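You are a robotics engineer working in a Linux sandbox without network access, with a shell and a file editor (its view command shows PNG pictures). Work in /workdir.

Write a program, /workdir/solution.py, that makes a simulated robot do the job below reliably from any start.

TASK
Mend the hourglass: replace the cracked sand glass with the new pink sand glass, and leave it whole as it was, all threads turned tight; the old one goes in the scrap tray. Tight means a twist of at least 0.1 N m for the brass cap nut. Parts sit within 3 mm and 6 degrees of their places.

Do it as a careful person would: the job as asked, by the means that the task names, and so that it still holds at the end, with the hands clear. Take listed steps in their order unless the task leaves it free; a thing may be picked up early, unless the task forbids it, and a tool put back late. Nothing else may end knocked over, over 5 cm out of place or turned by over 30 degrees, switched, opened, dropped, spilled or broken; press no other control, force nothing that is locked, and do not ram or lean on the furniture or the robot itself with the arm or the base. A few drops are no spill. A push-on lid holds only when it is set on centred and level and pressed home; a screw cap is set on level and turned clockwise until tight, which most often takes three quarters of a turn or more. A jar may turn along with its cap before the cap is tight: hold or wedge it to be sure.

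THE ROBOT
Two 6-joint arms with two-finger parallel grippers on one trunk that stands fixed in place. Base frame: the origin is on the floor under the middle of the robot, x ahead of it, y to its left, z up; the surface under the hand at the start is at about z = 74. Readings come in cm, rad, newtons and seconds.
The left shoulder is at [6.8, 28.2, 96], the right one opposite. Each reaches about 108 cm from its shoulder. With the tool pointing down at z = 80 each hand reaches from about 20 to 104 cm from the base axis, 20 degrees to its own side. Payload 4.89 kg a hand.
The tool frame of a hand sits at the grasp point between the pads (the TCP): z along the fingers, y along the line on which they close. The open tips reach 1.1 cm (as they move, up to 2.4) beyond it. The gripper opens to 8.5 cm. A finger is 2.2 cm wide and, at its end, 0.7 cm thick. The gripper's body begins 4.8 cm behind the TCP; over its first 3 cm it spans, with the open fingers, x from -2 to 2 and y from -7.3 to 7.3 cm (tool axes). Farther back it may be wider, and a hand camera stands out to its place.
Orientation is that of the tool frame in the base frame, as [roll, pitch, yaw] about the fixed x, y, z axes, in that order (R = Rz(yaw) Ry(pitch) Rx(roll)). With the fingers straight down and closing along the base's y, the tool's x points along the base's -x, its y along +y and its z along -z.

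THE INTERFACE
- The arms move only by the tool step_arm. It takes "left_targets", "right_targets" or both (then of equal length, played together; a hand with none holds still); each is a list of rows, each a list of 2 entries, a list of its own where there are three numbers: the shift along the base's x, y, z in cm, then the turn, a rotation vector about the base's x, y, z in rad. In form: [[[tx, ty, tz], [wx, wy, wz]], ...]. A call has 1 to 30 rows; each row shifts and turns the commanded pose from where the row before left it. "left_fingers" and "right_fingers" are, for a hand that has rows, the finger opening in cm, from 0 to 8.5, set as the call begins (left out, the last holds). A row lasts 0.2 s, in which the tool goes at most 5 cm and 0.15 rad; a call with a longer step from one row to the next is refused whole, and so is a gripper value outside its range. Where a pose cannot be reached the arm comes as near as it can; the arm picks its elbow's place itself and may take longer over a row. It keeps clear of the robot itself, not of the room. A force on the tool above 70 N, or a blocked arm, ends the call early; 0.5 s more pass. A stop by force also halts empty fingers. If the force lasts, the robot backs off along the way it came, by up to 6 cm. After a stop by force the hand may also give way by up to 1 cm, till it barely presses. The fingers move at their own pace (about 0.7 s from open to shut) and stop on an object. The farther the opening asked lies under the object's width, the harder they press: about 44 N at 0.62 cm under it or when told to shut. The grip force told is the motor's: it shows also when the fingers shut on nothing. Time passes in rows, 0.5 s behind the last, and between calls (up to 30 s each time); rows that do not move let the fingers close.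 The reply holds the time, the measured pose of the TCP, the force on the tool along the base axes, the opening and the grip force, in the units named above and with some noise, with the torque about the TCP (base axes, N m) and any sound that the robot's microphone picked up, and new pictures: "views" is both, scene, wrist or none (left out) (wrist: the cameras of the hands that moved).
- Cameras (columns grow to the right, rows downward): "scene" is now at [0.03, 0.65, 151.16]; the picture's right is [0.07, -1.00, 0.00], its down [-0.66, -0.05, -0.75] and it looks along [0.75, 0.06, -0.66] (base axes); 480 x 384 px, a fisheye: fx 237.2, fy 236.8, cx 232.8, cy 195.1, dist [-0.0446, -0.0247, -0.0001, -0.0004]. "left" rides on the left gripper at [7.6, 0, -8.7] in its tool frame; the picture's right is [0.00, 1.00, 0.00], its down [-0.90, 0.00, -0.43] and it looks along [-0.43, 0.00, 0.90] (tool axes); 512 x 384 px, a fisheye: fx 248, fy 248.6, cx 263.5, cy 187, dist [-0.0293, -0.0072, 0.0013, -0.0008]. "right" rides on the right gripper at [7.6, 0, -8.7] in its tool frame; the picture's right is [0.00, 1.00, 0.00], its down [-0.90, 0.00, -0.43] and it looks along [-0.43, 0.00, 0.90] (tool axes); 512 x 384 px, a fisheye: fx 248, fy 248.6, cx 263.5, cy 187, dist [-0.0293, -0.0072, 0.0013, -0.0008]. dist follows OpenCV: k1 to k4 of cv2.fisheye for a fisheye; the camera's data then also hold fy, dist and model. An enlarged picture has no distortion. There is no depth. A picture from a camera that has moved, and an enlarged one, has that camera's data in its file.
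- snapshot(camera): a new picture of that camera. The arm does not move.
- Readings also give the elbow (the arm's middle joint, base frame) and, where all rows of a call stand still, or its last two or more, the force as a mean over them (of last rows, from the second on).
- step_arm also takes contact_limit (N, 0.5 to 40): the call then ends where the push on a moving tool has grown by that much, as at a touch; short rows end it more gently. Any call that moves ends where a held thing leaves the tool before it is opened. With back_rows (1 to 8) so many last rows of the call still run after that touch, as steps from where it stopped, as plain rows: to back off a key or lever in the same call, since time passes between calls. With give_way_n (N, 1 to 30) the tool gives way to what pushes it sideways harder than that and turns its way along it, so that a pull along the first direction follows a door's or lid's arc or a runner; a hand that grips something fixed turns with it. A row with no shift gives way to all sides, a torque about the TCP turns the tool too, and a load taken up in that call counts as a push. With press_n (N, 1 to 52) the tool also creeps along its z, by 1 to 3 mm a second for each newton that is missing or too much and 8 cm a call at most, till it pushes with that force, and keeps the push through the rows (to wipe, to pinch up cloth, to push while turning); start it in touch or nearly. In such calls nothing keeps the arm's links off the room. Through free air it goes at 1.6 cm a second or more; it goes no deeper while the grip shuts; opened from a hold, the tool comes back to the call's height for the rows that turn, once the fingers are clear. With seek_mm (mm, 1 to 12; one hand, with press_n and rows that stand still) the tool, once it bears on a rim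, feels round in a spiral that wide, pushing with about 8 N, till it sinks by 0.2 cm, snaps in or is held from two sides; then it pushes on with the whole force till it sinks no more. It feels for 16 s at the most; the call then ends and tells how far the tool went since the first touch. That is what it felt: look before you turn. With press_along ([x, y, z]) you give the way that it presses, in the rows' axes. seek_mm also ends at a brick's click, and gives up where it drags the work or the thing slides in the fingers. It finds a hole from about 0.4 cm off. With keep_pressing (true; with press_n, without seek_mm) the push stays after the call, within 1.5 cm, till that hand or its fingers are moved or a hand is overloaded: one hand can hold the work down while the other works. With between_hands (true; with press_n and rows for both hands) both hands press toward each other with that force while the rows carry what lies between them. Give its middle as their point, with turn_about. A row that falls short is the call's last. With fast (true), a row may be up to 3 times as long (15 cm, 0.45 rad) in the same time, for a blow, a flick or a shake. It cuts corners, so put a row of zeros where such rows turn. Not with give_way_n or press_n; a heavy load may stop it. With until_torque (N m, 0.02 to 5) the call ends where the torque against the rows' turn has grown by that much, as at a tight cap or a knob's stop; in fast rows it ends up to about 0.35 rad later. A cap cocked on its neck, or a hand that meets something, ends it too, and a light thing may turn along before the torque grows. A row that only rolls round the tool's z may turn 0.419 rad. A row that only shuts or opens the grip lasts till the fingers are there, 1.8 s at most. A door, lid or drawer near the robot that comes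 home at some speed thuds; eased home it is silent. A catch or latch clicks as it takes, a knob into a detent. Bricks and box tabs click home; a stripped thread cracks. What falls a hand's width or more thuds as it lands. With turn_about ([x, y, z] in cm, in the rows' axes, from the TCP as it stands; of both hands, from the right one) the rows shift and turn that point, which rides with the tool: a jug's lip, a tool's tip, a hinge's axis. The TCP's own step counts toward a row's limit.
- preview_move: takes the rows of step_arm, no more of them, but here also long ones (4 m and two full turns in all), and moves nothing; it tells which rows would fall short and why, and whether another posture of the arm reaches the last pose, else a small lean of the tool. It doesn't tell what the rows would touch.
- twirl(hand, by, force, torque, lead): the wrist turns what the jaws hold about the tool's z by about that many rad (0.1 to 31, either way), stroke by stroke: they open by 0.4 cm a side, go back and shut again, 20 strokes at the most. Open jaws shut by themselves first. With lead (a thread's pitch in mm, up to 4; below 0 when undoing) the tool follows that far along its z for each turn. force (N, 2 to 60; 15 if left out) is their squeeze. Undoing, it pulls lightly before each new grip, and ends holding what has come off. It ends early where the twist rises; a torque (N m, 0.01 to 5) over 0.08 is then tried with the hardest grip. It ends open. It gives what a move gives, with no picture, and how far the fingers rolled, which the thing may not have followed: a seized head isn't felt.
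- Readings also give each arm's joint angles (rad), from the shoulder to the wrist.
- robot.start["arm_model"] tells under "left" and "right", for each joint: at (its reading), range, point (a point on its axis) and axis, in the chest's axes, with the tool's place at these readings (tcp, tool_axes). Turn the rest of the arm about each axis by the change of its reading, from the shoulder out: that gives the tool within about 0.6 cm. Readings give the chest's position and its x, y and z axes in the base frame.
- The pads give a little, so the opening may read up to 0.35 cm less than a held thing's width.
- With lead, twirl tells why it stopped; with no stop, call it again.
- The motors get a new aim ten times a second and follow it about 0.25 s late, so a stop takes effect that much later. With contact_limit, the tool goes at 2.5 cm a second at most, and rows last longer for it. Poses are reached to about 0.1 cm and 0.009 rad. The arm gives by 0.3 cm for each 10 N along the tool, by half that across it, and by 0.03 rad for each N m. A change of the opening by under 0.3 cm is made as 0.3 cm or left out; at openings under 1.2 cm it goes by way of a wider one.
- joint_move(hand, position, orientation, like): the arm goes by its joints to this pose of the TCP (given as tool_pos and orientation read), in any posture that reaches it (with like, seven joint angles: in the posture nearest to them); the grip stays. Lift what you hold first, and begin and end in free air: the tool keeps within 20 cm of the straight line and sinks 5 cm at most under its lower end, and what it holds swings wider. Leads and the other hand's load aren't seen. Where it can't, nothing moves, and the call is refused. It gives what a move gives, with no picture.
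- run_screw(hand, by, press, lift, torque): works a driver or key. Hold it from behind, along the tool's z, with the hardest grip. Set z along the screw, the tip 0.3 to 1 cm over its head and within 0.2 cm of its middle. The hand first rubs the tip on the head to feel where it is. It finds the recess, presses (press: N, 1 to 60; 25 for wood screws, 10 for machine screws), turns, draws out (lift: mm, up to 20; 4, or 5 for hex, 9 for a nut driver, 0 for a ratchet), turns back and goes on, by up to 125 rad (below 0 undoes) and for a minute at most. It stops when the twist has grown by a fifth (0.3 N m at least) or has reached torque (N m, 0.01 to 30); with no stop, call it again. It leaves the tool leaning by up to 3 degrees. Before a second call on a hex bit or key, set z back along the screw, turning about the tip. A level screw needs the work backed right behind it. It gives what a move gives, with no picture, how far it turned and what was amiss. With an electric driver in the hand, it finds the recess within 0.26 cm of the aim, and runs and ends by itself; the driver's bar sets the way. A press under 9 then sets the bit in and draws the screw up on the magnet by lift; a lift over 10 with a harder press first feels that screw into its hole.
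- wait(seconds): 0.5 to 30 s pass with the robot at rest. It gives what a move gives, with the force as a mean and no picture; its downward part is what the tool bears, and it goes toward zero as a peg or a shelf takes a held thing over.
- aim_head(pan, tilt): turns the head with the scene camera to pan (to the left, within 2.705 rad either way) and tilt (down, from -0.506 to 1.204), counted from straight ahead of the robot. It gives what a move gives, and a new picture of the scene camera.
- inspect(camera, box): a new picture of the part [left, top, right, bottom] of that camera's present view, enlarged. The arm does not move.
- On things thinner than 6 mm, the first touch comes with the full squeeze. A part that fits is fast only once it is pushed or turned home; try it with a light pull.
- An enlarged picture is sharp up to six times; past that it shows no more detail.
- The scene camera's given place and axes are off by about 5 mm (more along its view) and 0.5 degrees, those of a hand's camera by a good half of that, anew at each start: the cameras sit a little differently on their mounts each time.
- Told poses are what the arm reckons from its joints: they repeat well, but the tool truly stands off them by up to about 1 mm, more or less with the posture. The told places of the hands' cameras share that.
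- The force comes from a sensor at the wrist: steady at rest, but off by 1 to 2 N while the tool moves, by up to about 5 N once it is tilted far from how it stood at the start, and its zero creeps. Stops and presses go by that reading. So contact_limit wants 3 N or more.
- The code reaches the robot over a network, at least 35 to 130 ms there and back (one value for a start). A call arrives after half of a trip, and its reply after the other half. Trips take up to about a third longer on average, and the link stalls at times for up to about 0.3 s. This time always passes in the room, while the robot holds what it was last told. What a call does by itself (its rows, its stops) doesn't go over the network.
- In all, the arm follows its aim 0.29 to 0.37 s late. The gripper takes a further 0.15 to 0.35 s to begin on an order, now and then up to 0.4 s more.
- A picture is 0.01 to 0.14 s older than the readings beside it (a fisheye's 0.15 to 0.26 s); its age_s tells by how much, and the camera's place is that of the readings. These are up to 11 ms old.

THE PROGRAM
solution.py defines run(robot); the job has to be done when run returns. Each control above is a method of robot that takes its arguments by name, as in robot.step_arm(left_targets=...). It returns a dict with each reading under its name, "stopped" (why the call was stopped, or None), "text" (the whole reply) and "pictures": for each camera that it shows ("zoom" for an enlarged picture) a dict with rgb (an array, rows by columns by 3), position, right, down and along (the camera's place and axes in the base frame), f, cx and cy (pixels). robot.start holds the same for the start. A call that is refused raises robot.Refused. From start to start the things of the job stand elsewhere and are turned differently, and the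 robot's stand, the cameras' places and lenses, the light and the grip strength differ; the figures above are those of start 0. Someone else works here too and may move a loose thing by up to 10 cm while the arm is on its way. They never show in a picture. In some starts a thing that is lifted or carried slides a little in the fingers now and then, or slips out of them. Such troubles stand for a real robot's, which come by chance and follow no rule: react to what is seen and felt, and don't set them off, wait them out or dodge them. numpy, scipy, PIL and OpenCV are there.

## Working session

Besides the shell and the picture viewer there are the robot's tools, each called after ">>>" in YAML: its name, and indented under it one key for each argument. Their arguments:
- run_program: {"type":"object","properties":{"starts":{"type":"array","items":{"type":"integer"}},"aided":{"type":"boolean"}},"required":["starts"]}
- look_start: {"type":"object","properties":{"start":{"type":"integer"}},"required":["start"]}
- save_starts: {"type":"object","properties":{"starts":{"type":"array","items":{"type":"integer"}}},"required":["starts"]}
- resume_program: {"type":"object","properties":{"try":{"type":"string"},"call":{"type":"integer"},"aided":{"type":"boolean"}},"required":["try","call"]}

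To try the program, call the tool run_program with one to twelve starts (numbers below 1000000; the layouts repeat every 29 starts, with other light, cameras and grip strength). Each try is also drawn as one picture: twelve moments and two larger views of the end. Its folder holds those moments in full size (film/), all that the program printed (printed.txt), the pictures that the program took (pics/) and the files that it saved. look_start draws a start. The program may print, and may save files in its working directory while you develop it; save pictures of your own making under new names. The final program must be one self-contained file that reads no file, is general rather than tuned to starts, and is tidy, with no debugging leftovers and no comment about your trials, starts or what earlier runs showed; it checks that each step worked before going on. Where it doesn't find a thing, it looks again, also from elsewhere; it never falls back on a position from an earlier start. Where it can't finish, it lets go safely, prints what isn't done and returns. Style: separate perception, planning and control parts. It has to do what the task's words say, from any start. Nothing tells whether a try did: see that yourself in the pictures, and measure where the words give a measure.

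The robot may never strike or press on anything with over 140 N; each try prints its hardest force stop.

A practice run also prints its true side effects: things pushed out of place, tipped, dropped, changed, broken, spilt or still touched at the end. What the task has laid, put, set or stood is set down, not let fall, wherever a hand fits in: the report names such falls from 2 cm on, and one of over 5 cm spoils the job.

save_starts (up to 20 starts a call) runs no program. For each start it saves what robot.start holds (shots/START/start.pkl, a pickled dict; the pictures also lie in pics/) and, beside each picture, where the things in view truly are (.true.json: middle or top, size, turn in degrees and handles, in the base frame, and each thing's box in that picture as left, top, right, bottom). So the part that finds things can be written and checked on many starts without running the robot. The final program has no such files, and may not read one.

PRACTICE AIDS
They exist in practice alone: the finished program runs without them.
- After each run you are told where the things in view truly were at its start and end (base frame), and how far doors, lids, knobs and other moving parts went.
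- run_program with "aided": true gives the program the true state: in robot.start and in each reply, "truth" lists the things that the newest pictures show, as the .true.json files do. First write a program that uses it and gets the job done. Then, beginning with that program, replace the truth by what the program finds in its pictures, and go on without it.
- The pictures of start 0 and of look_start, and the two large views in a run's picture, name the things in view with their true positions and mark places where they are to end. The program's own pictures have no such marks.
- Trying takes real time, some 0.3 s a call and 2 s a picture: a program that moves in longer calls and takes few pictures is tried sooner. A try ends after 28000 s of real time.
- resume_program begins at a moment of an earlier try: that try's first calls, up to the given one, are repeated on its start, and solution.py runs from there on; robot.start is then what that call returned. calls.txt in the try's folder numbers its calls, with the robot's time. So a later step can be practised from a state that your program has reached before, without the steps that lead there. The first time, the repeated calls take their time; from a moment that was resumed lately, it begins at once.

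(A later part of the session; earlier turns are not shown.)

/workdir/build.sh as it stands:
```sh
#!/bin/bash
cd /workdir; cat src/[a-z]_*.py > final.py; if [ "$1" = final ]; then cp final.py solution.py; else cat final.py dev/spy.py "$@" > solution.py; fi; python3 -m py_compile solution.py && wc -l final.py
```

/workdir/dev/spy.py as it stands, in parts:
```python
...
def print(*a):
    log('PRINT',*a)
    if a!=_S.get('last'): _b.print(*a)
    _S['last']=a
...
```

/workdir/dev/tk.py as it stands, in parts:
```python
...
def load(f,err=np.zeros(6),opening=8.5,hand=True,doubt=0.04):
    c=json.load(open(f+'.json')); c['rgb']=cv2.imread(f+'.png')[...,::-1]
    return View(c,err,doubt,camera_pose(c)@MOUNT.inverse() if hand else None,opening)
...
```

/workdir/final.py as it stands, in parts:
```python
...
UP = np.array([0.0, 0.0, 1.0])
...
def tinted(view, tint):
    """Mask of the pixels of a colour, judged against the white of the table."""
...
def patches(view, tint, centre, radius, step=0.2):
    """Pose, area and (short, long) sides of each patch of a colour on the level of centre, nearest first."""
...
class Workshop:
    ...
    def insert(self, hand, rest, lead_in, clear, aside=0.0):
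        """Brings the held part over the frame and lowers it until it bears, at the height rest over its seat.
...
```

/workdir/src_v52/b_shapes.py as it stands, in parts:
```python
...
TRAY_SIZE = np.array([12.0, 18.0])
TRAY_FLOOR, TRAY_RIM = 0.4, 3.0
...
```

```bash
cd /workdir && cat dev/pm.py dev/tk.py dev/cal1.py dev/res.py; python3 dev/pm.py 055_start163 5 435 967
```

```text
import glob,sys,cv2,numpy as np
run=sys.argv[1]; ks=[int(x) for x in sys.argv[2:]]
fs={int(f.split('/')[-1].split('_')[0]):f for f in glob.glob(f'/workdir/runs/{run}/pics/*_zoom.png')}
if ks[0]<0: ks=sorted(fs)[ks[0]:]
ims=[]
for k in ks:
    im=cv2.resize(cv2.imread(fs[k]),(400,400)); cv2.putText(im,str(k),(5,20),0,0.7,(0,255,0),2); ims.append(im)
while len(ims)%3: ims.append(ims[0]*0)
cv2.imwrite('/tmp/a.png',np.vstack([np.hstack(ims[i:i+3]) for i in range(0,len(ims),3)]))
import json,glob,sys,time,re
for _f in sorted(glob.glob('/workdir/src/[a-d]_*.py')): exec(open(_f).read())
np.set_printoptions(precision=3,suppress=True,linewidth=200)
MOUNT=Pose(np.array([7.6,0,-8.7]),np.array([[0,1,0],[-0.9026,0,-0.4305],[-0.4305,0,0.9026]]).T)
def load(f,err=np.zeros(6),opening=8.5,hand=True,doubt=0.04):
    c=json.load(open(f+'.json')); c['rgb']=cv2.imread(f+'.png')[...,::-1]
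    return View(c,err,doubt,camera_pose(c)@MOUNT.inverse() if hand else None,opening)
def draw(v,bodies,k=2):
    im=cv2.resize(v.rgb[...,::-1].astype('u1'),None,fx=k,fy=k,interpolation=cv2.INTER_CUBIC)
    for s,p in bodies:
        t=Trace(v,s,p)
        for u in t.pixels: cv2.circle(im,tuple(int(x) for x in np.round(((u+.5)*k-.5)*8)),6,(0,255,0),-1,shift=3)
    return im
def sup(f): return ' '.join(f'{k}:{v:.2f}' for k,v in sorted(f.support.items()))
def desc(f): return f'{f.pose.place} yaw {np.degrees(f.pose.yaw):.2f} tilt {np.degrees(f.pose.tilt):.2f} score {f.score:.2f}'
import sys; sys.path.insert(0,'/workdir/dev')
from tk import *
SRC=sys.argv[1]
for _f in sorted(glob.glob(f'/workdir/{SRC}/[a-g]_*.py')): exec(open(_f).read())
import pickle
rng=np.random.default_rng(int(sys.argv[2]))
def sequences(run):
    pics=sorted(glob.glob(f'runs/{run}/pics/*_zoom.png'),key=lambda f:int(f.split('/')[-1].split('_')[0])); k=-1; out=[]; cur=None; state=None
    for l in open(f'runs/{run}/log.txt'):
        if l.startswith('STATE'): state=int(l.split()[1])
        if l.startswith('== STEP'):
            cur=dict(name=l[8:28],pics=[],state=state) if ('bring the' in l or 'check the right' in l) else None
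            if cur: out.append(cur)
        if 'ZOOM' in l:
            k+=1
            if cur is not None and 'err' not in cur: cur['pics'].append(pics[k][:-4])
        m=re.search(r'FIT base \[([^\]]*)\].*err=\[([^\]]*)\]',l)
        if m and cur is not None: cur['err']=np.array(eval(m.group(2))); cur['z']=float(m.group(1).split()[2])
    return [c for c in out if 'err' in c and len(c['pics'])==5]
class FakeHand:
    def __init__(s,pics,shift): s.pics=list(pics); s.shift=shift; s.mount_error=np.zeros(6); s.calibrated=False; s.part=None; s.name='x'; s.pose=Pose(np.zeros(3))
    def look(s,points):
        f=s.pics.pop(0); c=json.load(open(f+'.json')); c['rgb']=cv2.imread(f+'.png')[...,::-1]
        tool=camera_pose(c)@MOUNT.inverse(); c['position']=camera_pose(c).out(s.shift)
        return View(c,s.mount_error,0.4,tool,8.5)
    def wind(s,r): pass
    def go(s,*a): pass
    def drawn_in(s,p): return p
    def outward(s,p): return 0.0
for run in sys.argv[3:]:
  for c in sequences(run):
    d=pickle.load(open(f"runs/{run}/state_{c['state']:02d}.pkl",'rb'))
    true=c['err'][:3].copy()
    if run=='051_start119' and 'right' in c['name']: true+=np.array([0.003,0.319,-0.673])
    for want in ([*rng.normal(0,0.3,2),1.5],[*rng.normal(0,0.3,2),-1.5],None):
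        pass
        w=Workshop.__new__(Workshop); s=w.scene=Scene(d['level'])
        ticks=np.arange(-42,42,0.5); s.table=((np.array([76,0,74.])+np.stack([*np.meshgrid(ticks,ticks),np.zeros((168,168))],axis=-1)).reshape(-1,3),d['bare']/4)
        s.tray=Pose(*d['tray'])
        for p,(st,po) in zip([s.frame,s.plate,*s.nuts,s.old_glass,s.new_glass],d['parts']): p.pose=Pose(*po); s.note(p,st)
        shift=np.zeros(3) if want is None else true-np.array(want)
        h=FakeHand(c['pics'],shift); t=time.time()
        def laf(hand):
            if not w.measure(hand,s.frame): raise Trouble('not seen')
        w.look_at_frame=laf
        try: w.calibrate(h); r=f'z={s.frame.pose.place[2]:.2f} off={h.mount_error[:3]-(true-shift)}'
        except Trouble as e: r=f'FAIL {e}'
        print(run,c['name'][:15],np.round(true-shift,2),r,f'{time.time()-t:.0f}s',flush=True)
# res.py RUN K scenario.py : solution.py = final + spy + restored state + scenario (defines scenario(job, steps))
import sys,pickle,base64,zlib,subprocess
run,k,scen=sys.argv[1],int(sys.argv[2]),sys.argv[3]
raw=open(f'runs/{run}/state_{k:02d}.pkl','rb').read(); d=pickle.loads(raw)
subprocess.run(['./build.sh'])
glue=f'''
import pickle as _pk,base64 as _b64,zlib as _z
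_D=_pk.loads(_z.decompress(_b64.b64decode({base64.b64encode(zlib.compress(raw))!r})))
def run(robot):
    d=_D; _S['resumed']=True; spy=_Spy(robot); now=robot.start
    lens=lambda l:{{k:(np.zeros(v,'u1') if k=='rgb' else v) for k,v in l.items()}}
    spy.start=dict(d['start'],pictures={{k:lens(v) for k,v in d['lenses'].items()}})
    j=Mending(spy); s=j.scene; j.link.readings.update(now); j.link.at_rest=False; j.head.lens=lens(d['head']); P=lambda p: p and Pose(*p)
    t=np.arange(-TABLE_RADIUS,TABLE_RADIUS,0.5); pts=TABLE_MIDDLE+np.stack([*np.meshgrid(t,t),np.zeros((len(t),)*2)],-1)
    s.table_level=d['level']; s.table=(pts.reshape(-1,3),d['bare']/4); s.tray=P(d['tray'])
    for p,(st,pose) in zip(_parts(j),d['parts']): p.pose=P(pose); s.note(p,{{'standing':'resting'}}.get(st,st))
    for h in (j.left,j.right): h.mount_error[:],h.calibrated=d['hands'][h.name]
    j.work_place,j.home,j.carrier,j.bad_spots=d['work'],P(d['home']),getattr(j,d['carrier']),d['bad']
    steps=j.steps(); steps=steps[[x[0] for x in steps].index(d['name']):]
    scenario(j,steps); log('END',_S['t'],_t.process_time())
'''
open('solution.py','a').write(glue+open(scen).read())
print(d['name'],'call',d['call'])
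```

View /tmp/a.png

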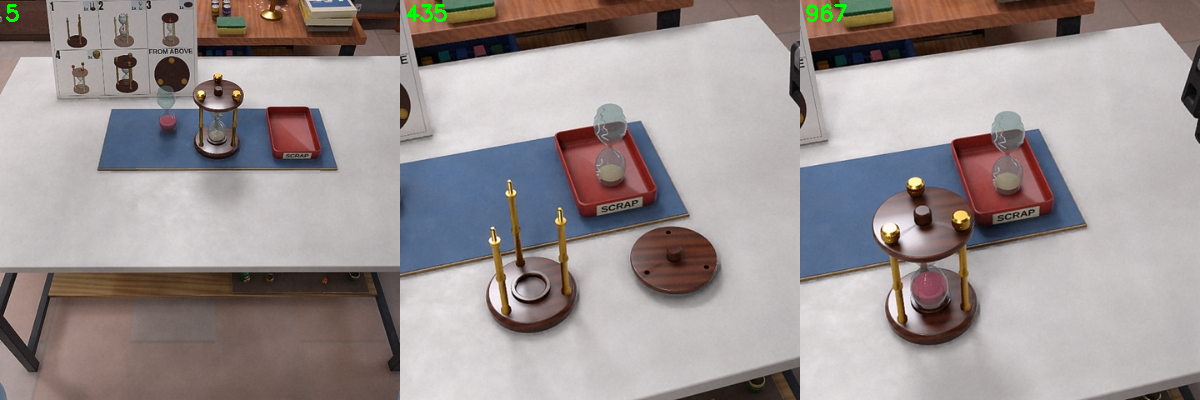

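```bash
cd /workdir && cat > /tmp/t1.py <<'E'
import sys; sys.path.insert(0,'/workdir/dev')
from tk import *
ims=[]
for k in (5,435,967):
    f=glob.glob(f'runs/055_start163/pics/*{k}_zoom.png'); f=[x for x in f if int(x.split('/')[-1].split('_')[0])==k][0][:-4]
    v=load(f,hand=False,doubt=0.8)
    c=np.array([83.5,-24,74.7])
    print(k,[(p.place,round(a),s) for p,a,s in patches(v,'red',c+UP*(TRAY_RIM-0.7),26,0.3) if a>5], TRAY_SIZE, TRAY_RIM)
    m=tinted(v,'red'); im=v.rgb[...,::-1].astype('u1').copy(); im[m]=(0,255,0); ims.append(cv2.resize(im,(500,500)))
cv2.imwrite('/tmp/a.png',np.hstack(ims))
E
python3 /tmp/t1.py; sed -n 1,110p src/b_shapes.py; grep -n "tray" src/e_planning.py
```

```text
5 [(array([ 85.25, -24.5 ,  77.  ]), 245, array([12.6, 20.1])), (array([105.676,  -8.412,  77.   ]), 17, array([3.523, 6.311]))] [12. 18.] 3.0
435 [(array([ 85.25, -24.65,  77.  ]), 235, array([12.3, 20.1])), (array([ 63.2, -28.7,  77. ]), 99, array([10.8, 11.4]))] [12. 18.] 3.0
967 [(array([ 85.25, -22.55,  77.  ]), 280, array([16.5, 20.1])), (array([ 68.42, -10.04,  77.  ]), 56, array([ 7.104, 12.261])), (array([ 58.244, -10.87 ,  77.   ]), 7, array([1.843, 4.884]))] [12. 18.] 3.0


# ---------------------------------------------------------------------------
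# Perception: shapes of the parts
# ---------------------------------------------------------------------------

POST_CIRCLE = 4.7
POSTS = [POST_CIRCLE * heading(k * TURN / 3) for k in range(3)]
GLASS_SEAT = 1.8        # heights over the foot of the frame
SHOULDER = 15.0
PLATE_TOP = 16.2
STUD_TOP = 17.0
KNOB_HEIGHT = 1.6       # over the top of the plate
NUT_HEIGHT = 2.0
GLASS_HEIGHT = 13.04
PITCH = 0.1
THREAD = 0.6            # a nut starts on its thread this high over its seat
BOARD_THICKNESS = 0.7
TRAY_SIZE = np.array([12.0, 18.0])
TRAY_FLOOR, TRAY_RIM = 0.4, 3.0


class Lathe:
    """A solid of revolution, given by its profile of (radius, height) from the bottom up."""

    def __init__(self, name, profile, at=(0, 0, 0), creases=(), opaque=True, spacing=0.12):
        self.name, self.at = name, np.array(at, float)
        self.creases, self.opaque, self.spacing = creases, opaque, spacing
        self.profile = np.array([(0, profile[0][1]), *profile, (0, profile[-1][1])], float)
        step = np.diff(self.profile, axis=0)
        self.normals = np.c_[step[:, 1], -step[:, 0]] / np.linalg.norm(step, axis=1)[:, None]

    def moved(self, name, shift):
        return Lathe(name, self.profile[1:-1], self.at + shift, self.creases, self.opaque, self.spacing)

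    def holds(self, points):
        local = points - self.at
        radii, heights = self.profile[1:-1].T
        radius = np.interp(local[..., 2], heights, radii, left=0, right=0)
        return np.hypot(local[..., 0], local[..., 1]) < radius - 0.03

    def edges(self, eye):
        """Points and tangents of the outline and the creases as seen from the eye."""
        eye = eye - self.at
        away, side = max(span(eye), 1e-6), bearing(eye)
        radial, vertical = self.normals.T
        lead = vertical * (eye[2] - self.profile[:-1, 1]) - radial * self.profile[:-1, 0]
        points, tangents = [np.zeros((0, 3))], [np.zeros((0, 3))]
        for k in range(1, len(self.profile) - 1):
            radius, height = self.profile[k]
            angle = np.linspace(0, TURN, max(20, int(TURN * radius / self.spacing)), endpoint=False)
            below, above = (lead[j] + radial[j] * away * np.cos(angle - side) > 0 for j in (k - 1, k))
            convex = radial[k - 1] * vertical[k] > vertical[k - 1] * radial[k]
            angle = angle[(convex & (below != above)) | ((k - 1 in self.creases) & below & above)]
            points.append(np.c_[radius * np.cos(angle), radius * np.sin(angle), height + 0 * angle])
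            tangents.append(np.c_[-np.sin(angle), np.cos(angle), 0 * angle])
        for k in np.flatnonzero(np.abs(lead) < np.abs(radial) * away):
            step = self.profile[k + 1] - self.profile[k]
            count = int(np.linalg.norm(step) / self.spacing)
            line = self.profile[k] + step * (np.arange(count)[:, None] + 0.5) / max(count, 1)
            for sign in (1, -1):
                plane = np.array([heading(side + sign * np.arccos(-lead[k] / (radial[k] * away))), UP])
                points.append(line @ plane)
                tangents.append(np.tile(step @ plane / np.linalg.norm(step), (count, 1)))
        return np.vstack(points) + self.at, np.vstack(tangents)


def nut_shape():
    """A cap nut; its origin is the middle of its open end."""
    return [Lathe("nut", [(0.8, 0), (0.8, 0.62), (1.05, 0.63), (1.05, 1.72), (0.8, NUT_HEIGHT)],
                  creases=(4,), spacing=0.08)]


def plate_shape(loose=True):
    """The end plate; its origin is the middle of its top face."""
    shape = [Lathe("plate", [(5.74, -1.2), (5.98, -0.8), (5.98, -0.25), (5.83, 0)], spacing=0.2),
             Lathe("knob", [(0.8, 0), (1.04, 0.34), (1.04, 1.24), (0.83, KNOB_HEIGHT)], creases=(3,))]
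    if loose:
        shape.append(Lathe("ring", [(2.6, -1.9), (2.6, -1.2)], creases=(0,), spacing=0.15))
        shape += [Lathe(f"hole{k}", [(0.39, -0.01), (0.39, 0)], post, creases=(1,), opaque=False, spacing=0.07)
                  for k, post in enumerate(POSTS)]
    return shape


def glass_shape(pink):
    """A sand glass; its origin is the middle of the end that holds the sand."""
    half = [(1.78, 0), (1.9, 0.12), (1.92, 0.72), (2.31, 1.52), (2.43, 2.5), (2.29, 3.72), (1.45, 5.08), (0.58, 6.0)]
    profile = half + [(0.35, GLASS_HEIGHT / 2)] + [(radius, GLASS_HEIGHT - z) for radius, z in half[::-1]]
    radius, level = (2.27, 2.93) if pink else (1.98, 1.16)
    return [Lathe("glass", profile, opaque=False, spacing=0.15),
            Lathe("sand", [(radius, level - 0.01), (radius, level)], creases=(1,), opaque=False)]


def stud_shape(height):
    """The threaded end of a post, so far as it stands out over the origin."""
    return [Lathe("stud", [(0.285, 0), (0.285, height - 0.14), (0.2, height - 0.02)], creases=(2,), spacing=0.05)]


def frame_shape(plate=False, nuts=()):
    """The frame with the parts that are on it; its origin is the middle of its foot."""
    shape = [Lathe("base", [(5.7, 0), (5.98, 0.22), (5.98, 1.05), (5.5, GLASS_SEAT)], spacing=0.35)]
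    bare = PLATE_TOP if plate else SHOULDER
    for k, post in enumerate(POSTS):
        shape.append(Lathe(f"post{k}", [(0.44, GLASS_SEAT), (0.44, 14.1)], post, spacing=0.5))
        shape.append(Lathe(f"shoulder{k}", [(0.44, 14.1), (0.635, 14.5), (0.635, SHOULDER)], post, spacing=0.1))
        shape.append(nut_shape()[0].moved(f"nut{k}", post + UP * PLATE_TOP) if k in nuts else
                     stud_shape(STUD_TOP - bare)[0].moved(f"stud{k}", post + UP * bare))
    if plate:
        shape += [lathe.moved(lathe.name, UP * PLATE_TOP) for lathe in plate_shape(loose=False)]
    return shape
178:def tray_spots(tray, root):
179:    """Places on the tray's floor, from near its middle to its corner next to an arm's root."""
180:    corner = np.r_[np.sign(tray.into(root)[:2]) * (TRAY_SIZE / 2 - 3.8), 0.0]
181:    return [tray.out(share * corner + UP * TRAY_FLOOR) for share in (0.3, 0.65, 1.0)]
```

View /tmp/a.png

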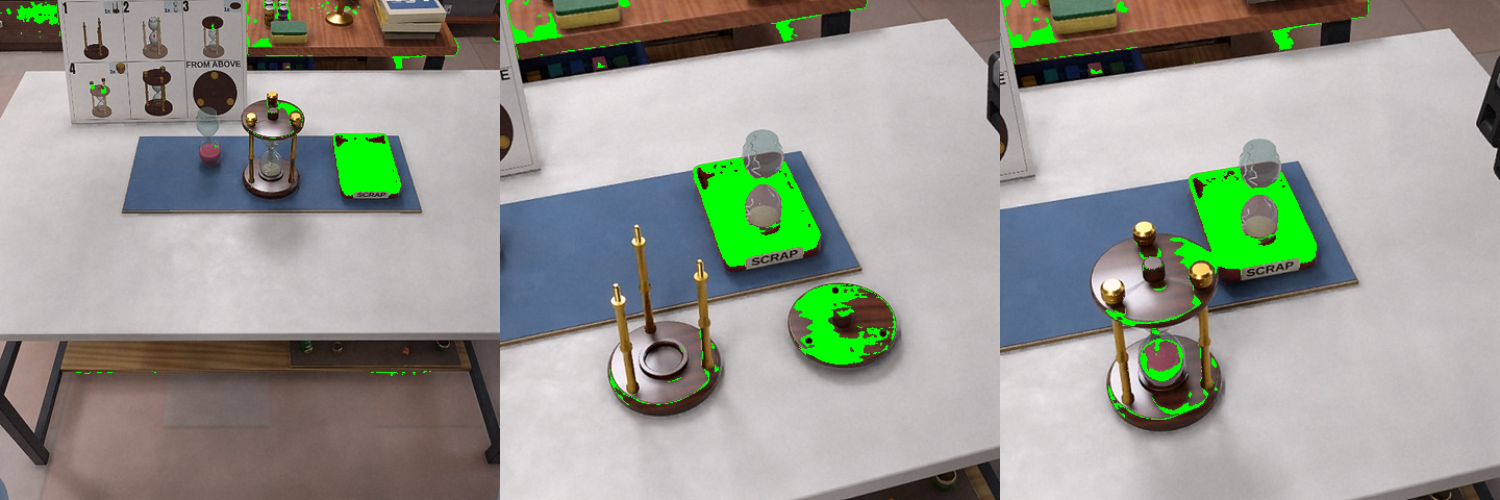

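```bash
cd /workdir && cat src/e_planning.py src/a_geometry.py; cat dev/spy.py | head -120
```

```text
# ---------------------------------------------------------------------------
# Planning
# ---------------------------------------------------------------------------

FINGERS_DOWN = np.diag([-1.0, 1.0, -1.0])
FINGER_REACH = 2.42     # of the nearly shut fingers, beyond the TCP
FINGER_HALF_WIDTH = 1.1
OPEN = 8.5


@dataclass
class Grip:
    """How a part is held."""
    height: float       # over the part's origin, of the point of its axis at which the fingers aim
    beyond: float       # how far that point lies beyond the TCP
    open: float         # opening on the way in and out
    shut: float         # opening asked for to hold it
    width: float        # opening that it then reads
    stand_off: float    # from how far before the grasp the part is looked at
    lean: float = 0.0   # of the hand; below zero its camera is on the upper side
    play: float = 0.07  # how far the part may be off that lean when it goes into the frame
    sides: tuple = (0.0,)   # angles that may be between the hand's heading and the axis of a lying part


@dataclass
class Grips:
    """The grips for a part. A toppled one is stood up by quarter turns between two opposite leans of the hand."""
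    usual: Grip
    from_above: Grip = None     # it lies, and is to be laid elsewhere
    to_stand_up: Grip = None    # it lies
    to_lay_down: Grip = None    # it is upside down


NUT_GRIP = Grip(1.17, 1.58, 3.2, 1.7, 2.05, 4.5)
KNOB_GRIP = Grip(0.8, 1.8, 3.6, 1.4, 2.0, 5.5, play=0.45)
GLASS_GRIP = Grip(10.09, 1.1, 5.9, 4.2, 4.75, 7.0, np.radians(17.5))
GLASS_GRIPS = Grips(GLASS_GRIP, replace(GLASS_GRIP, height=2.9, lean=0.0), replace(GLASS_GRIP, lean=np.radians(-55)))
NUT_SIDES = np.radians([0, 90, 15, -15, 75, 105, 30, -30, 60, 120, 45, -45])       # the fingers turn it square
GRIPS = {"cap nut": Grips(NUT_GRIP, replace(NUT_GRIP, open=3.6, sides=NUT_SIDES),
                          replace(NUT_GRIP, height=0.56, beyond=2.42, lean=np.radians(-55)),
                          replace(NUT_GRIP, height=0.47, beyond=1.49, lean=np.radians(35))),
         "end plate": Grips(KNOB_GRIP, Grip(-0.6, 6.3, 3.6, 0.6, 1.15, 5.5, sides=(np.pi / 2,)),
                            replace(KNOB_GRIP, height=1.0, lean=np.radians(-78)),
                            Grip(-1.5, 2.05, 6.6, 4.5, 5.15, 5.5, np.radians(12))),
         "hourglass": Grips(replace(KNOB_GRIP, height=PLATE_TOP + KNOB_GRIP.height, shut=0.0)),
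         "cracked glass": GLASS_GRIPS,
         "pink glass": GLASS_GRIPS}


def pointing(yaw=0.0, lean=0.0):
    """Tool axes with the fingers down, leaning so that they point towards the heading yaw."""
    return turned(UP * yaw) @ turned([0, -lean, 0]) @ FINGERS_DOWN


def levelled(axes):
    return aligning(axes[:, 2], -UP) @ axes


def lean_of(axes):
    return angle_between(axes[:, 2], -UP)


def way_out(axes):
    """The direction in which a hand leaves a part."""
    return UP if lean_of(axes) < 0.8 else -axes[:, 2]


def grasp(grip, pose, axes):
    """Tool pose for a grip on a part. A hand that leans more takes it higher, so that the fingertips reach no lower."""
    raised = FINGER_HALF_WIDTH * np.sin(max(lean_of(axes) - abs(grip.lean), 0.0))
    return Pose(pose.out(UP * grip.height) + UP * raised - axes[:, 2] * grip.beyond, axes)


def grasp_choices(part, outward, scene):
    """Grips and grasps of a resting part that keep the hand off other things, the roomiest and handiest first."""
    grips, leans, choices = GRIPS[part.name], np.arange(0, 0.75, 0.1), []
    grip = {UPRIGHT: grips.usual, LYING: grips.from_above, UPSIDE_DOWN: grips.to_lay_down}[part.posture]
    sides, leans = [(side, abs(side)) for side in np.arange(-11, 12) * 0.25], leans[leans + grip.lean < 0.8]
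    if part.posture == LYING:
        along = wrapped(bearing(part.pose.axes[:, 2]) - outward)
        sides = [(side, abs(side) + 3 * rank) for rank, offset in enumerate(grip.sides)
                 for side in wrapped(along + offset + np.array([0.0, np.pi])) if abs(side) < 2.8]
        leans = np.r_[leans, -leans[1:]]
        choices += [(0.0, grips.to_stand_up, along, 0.0)] * int(abs(along) < 0.7 and abs(part.pose.tilt - LYING) < 0.2)
    choices += [(awkward + 12 * abs(lean), grip, side, lean) for (side, awkward), lean in product(sides, leans)]
    for margin, off_centre in product((0.3, 0.0, -0.3, -0.6, -0.9, -1.3), (0.0, 0.5, -0.5)):
        obstacles = scene.obstacles(margin, part)
        for _, grip, side, lean in sorted(choices, key=lambda choice: choice[0]):
            goal = grasp(grip, part.pose, pointing(outward + side, grip.lean + lean))
            goal = goal.shifted(off_centre * heading(outward + side))
            is_new = all(np.linalg.norm(turn_between(goal.axes, axes)) > 0.22 for axes in part.foiled)
            if is_new and is_clear(goal.out(hand_hull(grip.open, grip.width)), obstacles):
                yield grip, goal


def axes_in_frame(part, frame, outward):
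    """Tool axes for a part in the frame. For a glass, leaning over one post keeps the finger links off the others."""
    lean = GRIPS[part.name].usual.lean
    return pointing(outward + wrapped(frame.yaw + np.pi - outward, TURN / 3) if lean else outward, lean)


def squared(grip, hold):
    """How a part sits once the fingers have pressed its axis along or across the line on which they close."""
    axis, point = hold.axes[:, 2], UP * grip.height
    goal = axis * ([0, 1, 0] if abs(axis[1]) > 0.7 else [1, 0, 1])
    axes = aligning(axis, goal / np.linalg.norm(goal)) @ hold.axes
    return Pose(hold.out(point) - axes @ point, axes)


def is_fit_for_frame(grip, hold):
    """Whether a part that is held like this can be put into the frame."""
    ideal = grasp(grip, Pose(np.zeros(3)), pointing(0.0, grip.lean)).inverse()
    point = UP * grip.height
    return (angle_between(hold.axes[:, 2], ideal.axes[:, 2]) < grip.play
            and np.linalg.norm(hold.out(point) - ideal.out(point)) < 0.9)


def setting(hold, pose, axes, keyed=False):
    """Tool pose, near these axes, that brings the held part onto the axis of a pose and, if keyed, to its turn."""
    axes = pose.axes @ hold.axes.T if keyed else aligning(axes @ hold.axes[:, 2], pose.axes[:, 2]) @ axes
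    return Pose(pose.place - axes @ hold.place, axes)


@lru_cache
def hand_hull(opening, gap=0.0):
    """Points of fingers, gripper, camera and wrist in the tool frame, but for a gap between the fingers."""
    tips, links = opening / 2 + 1.0, 4.6 + 0.32 * opening
    depths, widths, lengths = zip((-22.0, 12.0, 12.0), (-17.0, 5.0, 5.0), (-12.0, 4.5, 4.5), (-7.5, 4.4, links),
                                  (-5.5, 2.2, links), (-3.5, 2.0, links), (-1.5, 2.0, (tips + links) / 2 + 0.5),
                                  (0.0, 1.1, tips + 0.5), (FINGER_REACH, 1.1, tips))
    points = [(a * np.interp(z, depths, widths), y, z) for z in np.linspace(depths[0], depths[-1], 17)
              for a in (-1, 0, 1) for b in (-1, 1)
              for y in b * np.linspace(gap / 2 * (z > -4), np.interp(z, depths, lengths), 3)]
    points += [(x, y, z) for x in (5.0, 7.6, 10.2) for y in (-2.6, 0.0, 2.6) for z in (-7.0, -12.0)]
    return np.array(points)


def is_clear(points, obstacles):
    for middle, radius, top in obstacles:
        low = points[points[:, 2] < top]
        if np.any(np.linalg.norm((low - middle)[:, :2], axis=1) < radius):
            return False
    return True


def crossing(points, start, goal, floor, obstacles):
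    """The lowest ends, over two poses and not under floor, of a straight way that takes these tool points clear."""
    turn = turn_between(start.axes, goal.axes)
    shares = np.linspace(0, 1, int(span(goal.place - start.place) + 8 * np.linalg.norm(turn)) + 2)
    while True:
        first, last = (Pose(at_height(pose.place, max(pose.place[2], floor)), pose.axes) for pose in (start, goal))
        swept = [first.nudged(share * np.r_[last.place - first.place, turn]).out(points) for share in shares]
        if is_clear(np.vstack(swept), obstacles):
            return first, last
        floor = max(floor, min(start.place[2], goal.place[2])) + 1.0


def free_spot(table, wish, room, taken, within):
    """The point of the bare table nearest to a wish with this much room, outside some discs and inside others."""
    points, bare = table
    good = bare >= room
    for middle, radius in taken:
        good &= np.linalg.norm((points - middle)[:, :2], axis=1) >= radius
    for middle, radius in within:
        good &= np.linalg.norm((points - middle)[:, :2], axis=1) <= radius
    if not good.any():
        raise Trouble("there is no free spot on the table")
    return points[good][np.argmin(np.linalg.norm((points[good] - wish)[:, :2], axis=1))]


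def clear_of(place, middle, distance):
    """The point nearest to a place that keeps a distance from a middle."""
    return place + heading(bearing(place - middle)) * max(distance - span(place - middle), 0.0)


def tray_spots(tray, root):
    """Places on the tray's floor, from near its middle to its corner next to an arm's root."""
    corner = np.r_[np.sign(tray.into(root)[:2]) * (TRAY_SIZE / 2 - 3.8), 0.0]
    return [tray.out(share * corner + UP * TRAY_FLOOR) for share in (0.3, 0.65, 1.0)]
"""Mends the hourglass: swaps its cracked sand glass for the pink one.

Lengths are in cm, angles in rad, places in the robot's base frame.
"""
from dataclasses import dataclass, field, replace
from functools import lru_cache
from itertools import product

import cv2
import numpy as np
from scipy.spatial.transform import Rotation

UP = np.array([0.0, 0.0, 1.0])
TURN = 2 * np.pi


class Trouble(Exception):
    """A step did not work."""


def turned(vector):
    return Rotation.from_rotvec(vector).as_matrix()


def turn_between(start, end):
    return Rotation.from_matrix(end @ start.T).as_rotvec()


def aligning(vector, goal):
    """The least turn that takes one unit vector to another."""
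    axis = np.cross(vector, goal)
    return turned(axis * np.arctan2(np.linalg.norm(axis), vector @ goal) / max(np.linalg.norm(axis), 1e-9))


def angle_between(vector, other):
    return np.arctan2(np.linalg.norm(np.cross(vector, other)), np.dot(vector, other))


def heading(angle):
    return np.array([np.cos(angle), np.sin(angle), 0.0])


def bearing(vector):
    return np.arctan2(vector[1], vector[0])


def wrapped(angle, period=TURN):
    return (angle + period / 2) % period - period / 2


def span(vector):
    """Length of the level part of a vector."""
    return np.hypot(vector[0], vector[1])


def at_height(point, z):
    return np.array([point[0], point[1], z])


def circle(centre, radius, count=12):
    return np.array([centre + radius * heading(k * TURN / count) for k in range(count)])


@dataclass
class Pose:
    """Place and axes (columns) of a body."""
    place: np.ndarray
    axes: np.ndarray = field(default_factory=lambda: np.eye(3))

    @staticmethod
    def upright(place, yaw=0.0):
        return Pose(np.array(place, float), turned(UP * yaw))

    @property
    def yaw(self):
        return bearing(self.axes[:, 0])

    @property
    def tilt(self):
        return angle_between(self.axes[:, 2], UP)

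    def out(self, points):
        return np.asarray(points) @ self.axes.T + self.place

    def into(self, points):
        return (np.asarray(points) - self.place) @ self.axes

    def __matmul__(self, other):
        return Pose(self.out(other.place), self.axes @ other.axes)

    def inverse(self):
        return Pose(-self.place @ self.axes, self.axes.T)

    def shifted(self, shift):
        return Pose(self.place + shift, self.axes)

    def nudged(self, change):
        """Shifted by change[:3] and turned about its own place by change[3:]."""
        return Pose(self.place + change[:3], turned(change[3:]) @ self.axes)


# ---- dev logging (not part of the final program)
import builtins as _b, time as _t, traceback as _tb, sys as _s
np.set_printoptions(precision=2, suppress=True, linewidth=250)
_S=dict(n=0,truth=None,t=0)
def log(*a):
    with open('log.txt','a') as f: _b.print(*a,file=f)
def print(*a):
    log('PRINT',*a)
    if a!=_S.get('last'): _b.print(*a)
    _S['last']=a
def _tr():
    T=_S['truth'] or []
    return ' | '.join(f"{t['name'].split()[-1] if 'glass'!=t['name'].split()[-1] else t['name'].split()[0]} {t.get('centre',t.get('top'))} {t.get('yaw')} {t.get('tilt')}" for t in T)
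class _Spy:
    def __init__(s,r): s._r=r; s.start=r.start; s.Refused=r.Refused
    def __getattr__(s,name):
        def call(**kw):
            rep=getattr(s._r,name)(**kw); _S['n']+=1; n=_S['n']; who=[f.name for f in _tb.extract_stack()[-8:-1] if f.name not in('call','play','run','attempt','st','ch','_run','w')][-3:]
            if rep.get('truth'): _S['truth']=rep['truth']
            if name=='step_arm':
                h='left' if 'left_targets' in kw else 'right'; R=Rotation.from_euler('xyz',rep[h+'_orientation']).as_matrix(); _S['t']=rep['time_s']
                extra=[l for l in rep['text'].split('\n') if l.strip() and not l.startswith(('left_','right_','time_s','chest','head pan','left joints allow','right joints allow','stopped in','stops so far'))]
                log(f"[{n}] {'.'.join(who)} {h[0]} t={rep['time_s']} p={rep[h+'_tool_pos']} tilt={np.round(R[:2,2]*1000)} q6={rep[h+'_joint angles'][6]} F={rep[h+'_contact_force']} Mz={rep[h+'_moment'][2]} w={rep[h+'_grip_width']} g={rep[h+'_grip_force']}",('STOP '+rep['stopped'][:150]) if rep['stopped'] else '',('EXTRA '+str(extra)) if extra else '')
            elif name=='inspect':
                log(f"[{n}] {'.'.join(who)} ZOOM {kw}")
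                if rep.get('truth'): log('   T',_tr())
            elif name=='preview_move' and 'short' in rep['text']: log(f"[{n}] preview",np.round(kw.get('left_targets',kw.get('right_targets'))[-1],1).ravel(),rep['text'][:90].replace('\n',' '))
            return rep
        return call
_fit=fit_shape
def fit_shape(views,shape,pose,*a,**k):
    f=_fit(views,shape,pose,*a,**k); v=views[0]
    if shape[0].name=='stud': return f
    log(f"   FIT {shape[0].name} {f.pose.place} yaw {np.degrees(f.pose.yaw):.1f} tilt {np.degrees(f.pose.tilt):.1f} d={f.pose.place-pose.place} s={f.score:.2f} err={np.round(v.mount_error+f.mount_change,4).tolist() if len(views)>1 else ''} w={v.opening}",' '.join(f'{k}:{x:.2f}' for k,x in sorted(f.support.items())))
    return f
_attempt=Mending.attempt
def _parts(j): s=j.scene; return [s.frame,s.plate,*s.nuts,s.old_glass,s.new_glass]
def _dump(j,name):
    import pickle
    s=j.scene; P=lambda p: p and (p.place,p.axes); st=j.link.robot.start
    lens=lambda l:{k:(np.shape(v) if k=='rgb' else v) for k,v in l.items()}
    if s.table is None or _S.get('resumed'): return
    d=dict(start={k:v for k,v in st.items() if k not in('pictures','truth','text')},lenses={k:lens(v) for k,v in st['pictures'].items()},head=lens(j.head.lens),
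      level=s.table_level,bare=np.round(s.table[1]*4).clip(-127,127).astype('i1'),tray=P(s.tray),parts=[(p.state,P(p.pose)) for p in _parts(j)],
      hands={h.name:(h.mount_error,h.calibrated) for h in(j.left,j.right)},work=j.work_place,home=P(j.home),carrier=j.carrier.name,bad=j.bad_spots,name=name,call=_S['n'])
    _S['k']=_S.get('k',0)+1; pickle.dump(d,open(f"state_{_S['k']:02d}.pkl",'wb')); log('STATE',_S['k'],name,'call',_S['n'])
def w(self,name,step,*a):
    _dump(self,name)
    def st(*a):
        log('== STEP',name,_S['t'])
        try: return step(*a)
        except Trouble: log('TB',' < '.join(f.name for f in _tb.extract_tb(_s.exc_info()[2])[::-1])); raise
    return _attempt(self,name,st,*a)
Mending.attempt=w
_nh=nut_height
def nut_height(*a):
    r=_nh(*a); log('   NUTHEIGHT',r); return r
_ch=Workshop.check_hold
def ch(self,hand):
    b=hand.hold; _ch(self,hand); a=hand.hold; p=UP*hand.grip.height
    log('   HOLD',hand.part.name,'shift',a.out(p)-b.out(p),'turn',np.degrees(turn_between(b.axes,a.axes)),'at',a.out(p))
Workshop.check_hold=ch
_run=run
def run(robot): _run(_Spy(robot)); log('END',_S['t'],_t.process_time())
_so=stud_offset
def stud_offset(*a):
    r=_so(*a); log('   STUD',r); return r
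_tt=Mending.twist_to
def tt(self,nut,aim):
    r=_tt(self,nut,aim); log('   TWIST',aim,r); return r
Mending.twist_to=tt
```

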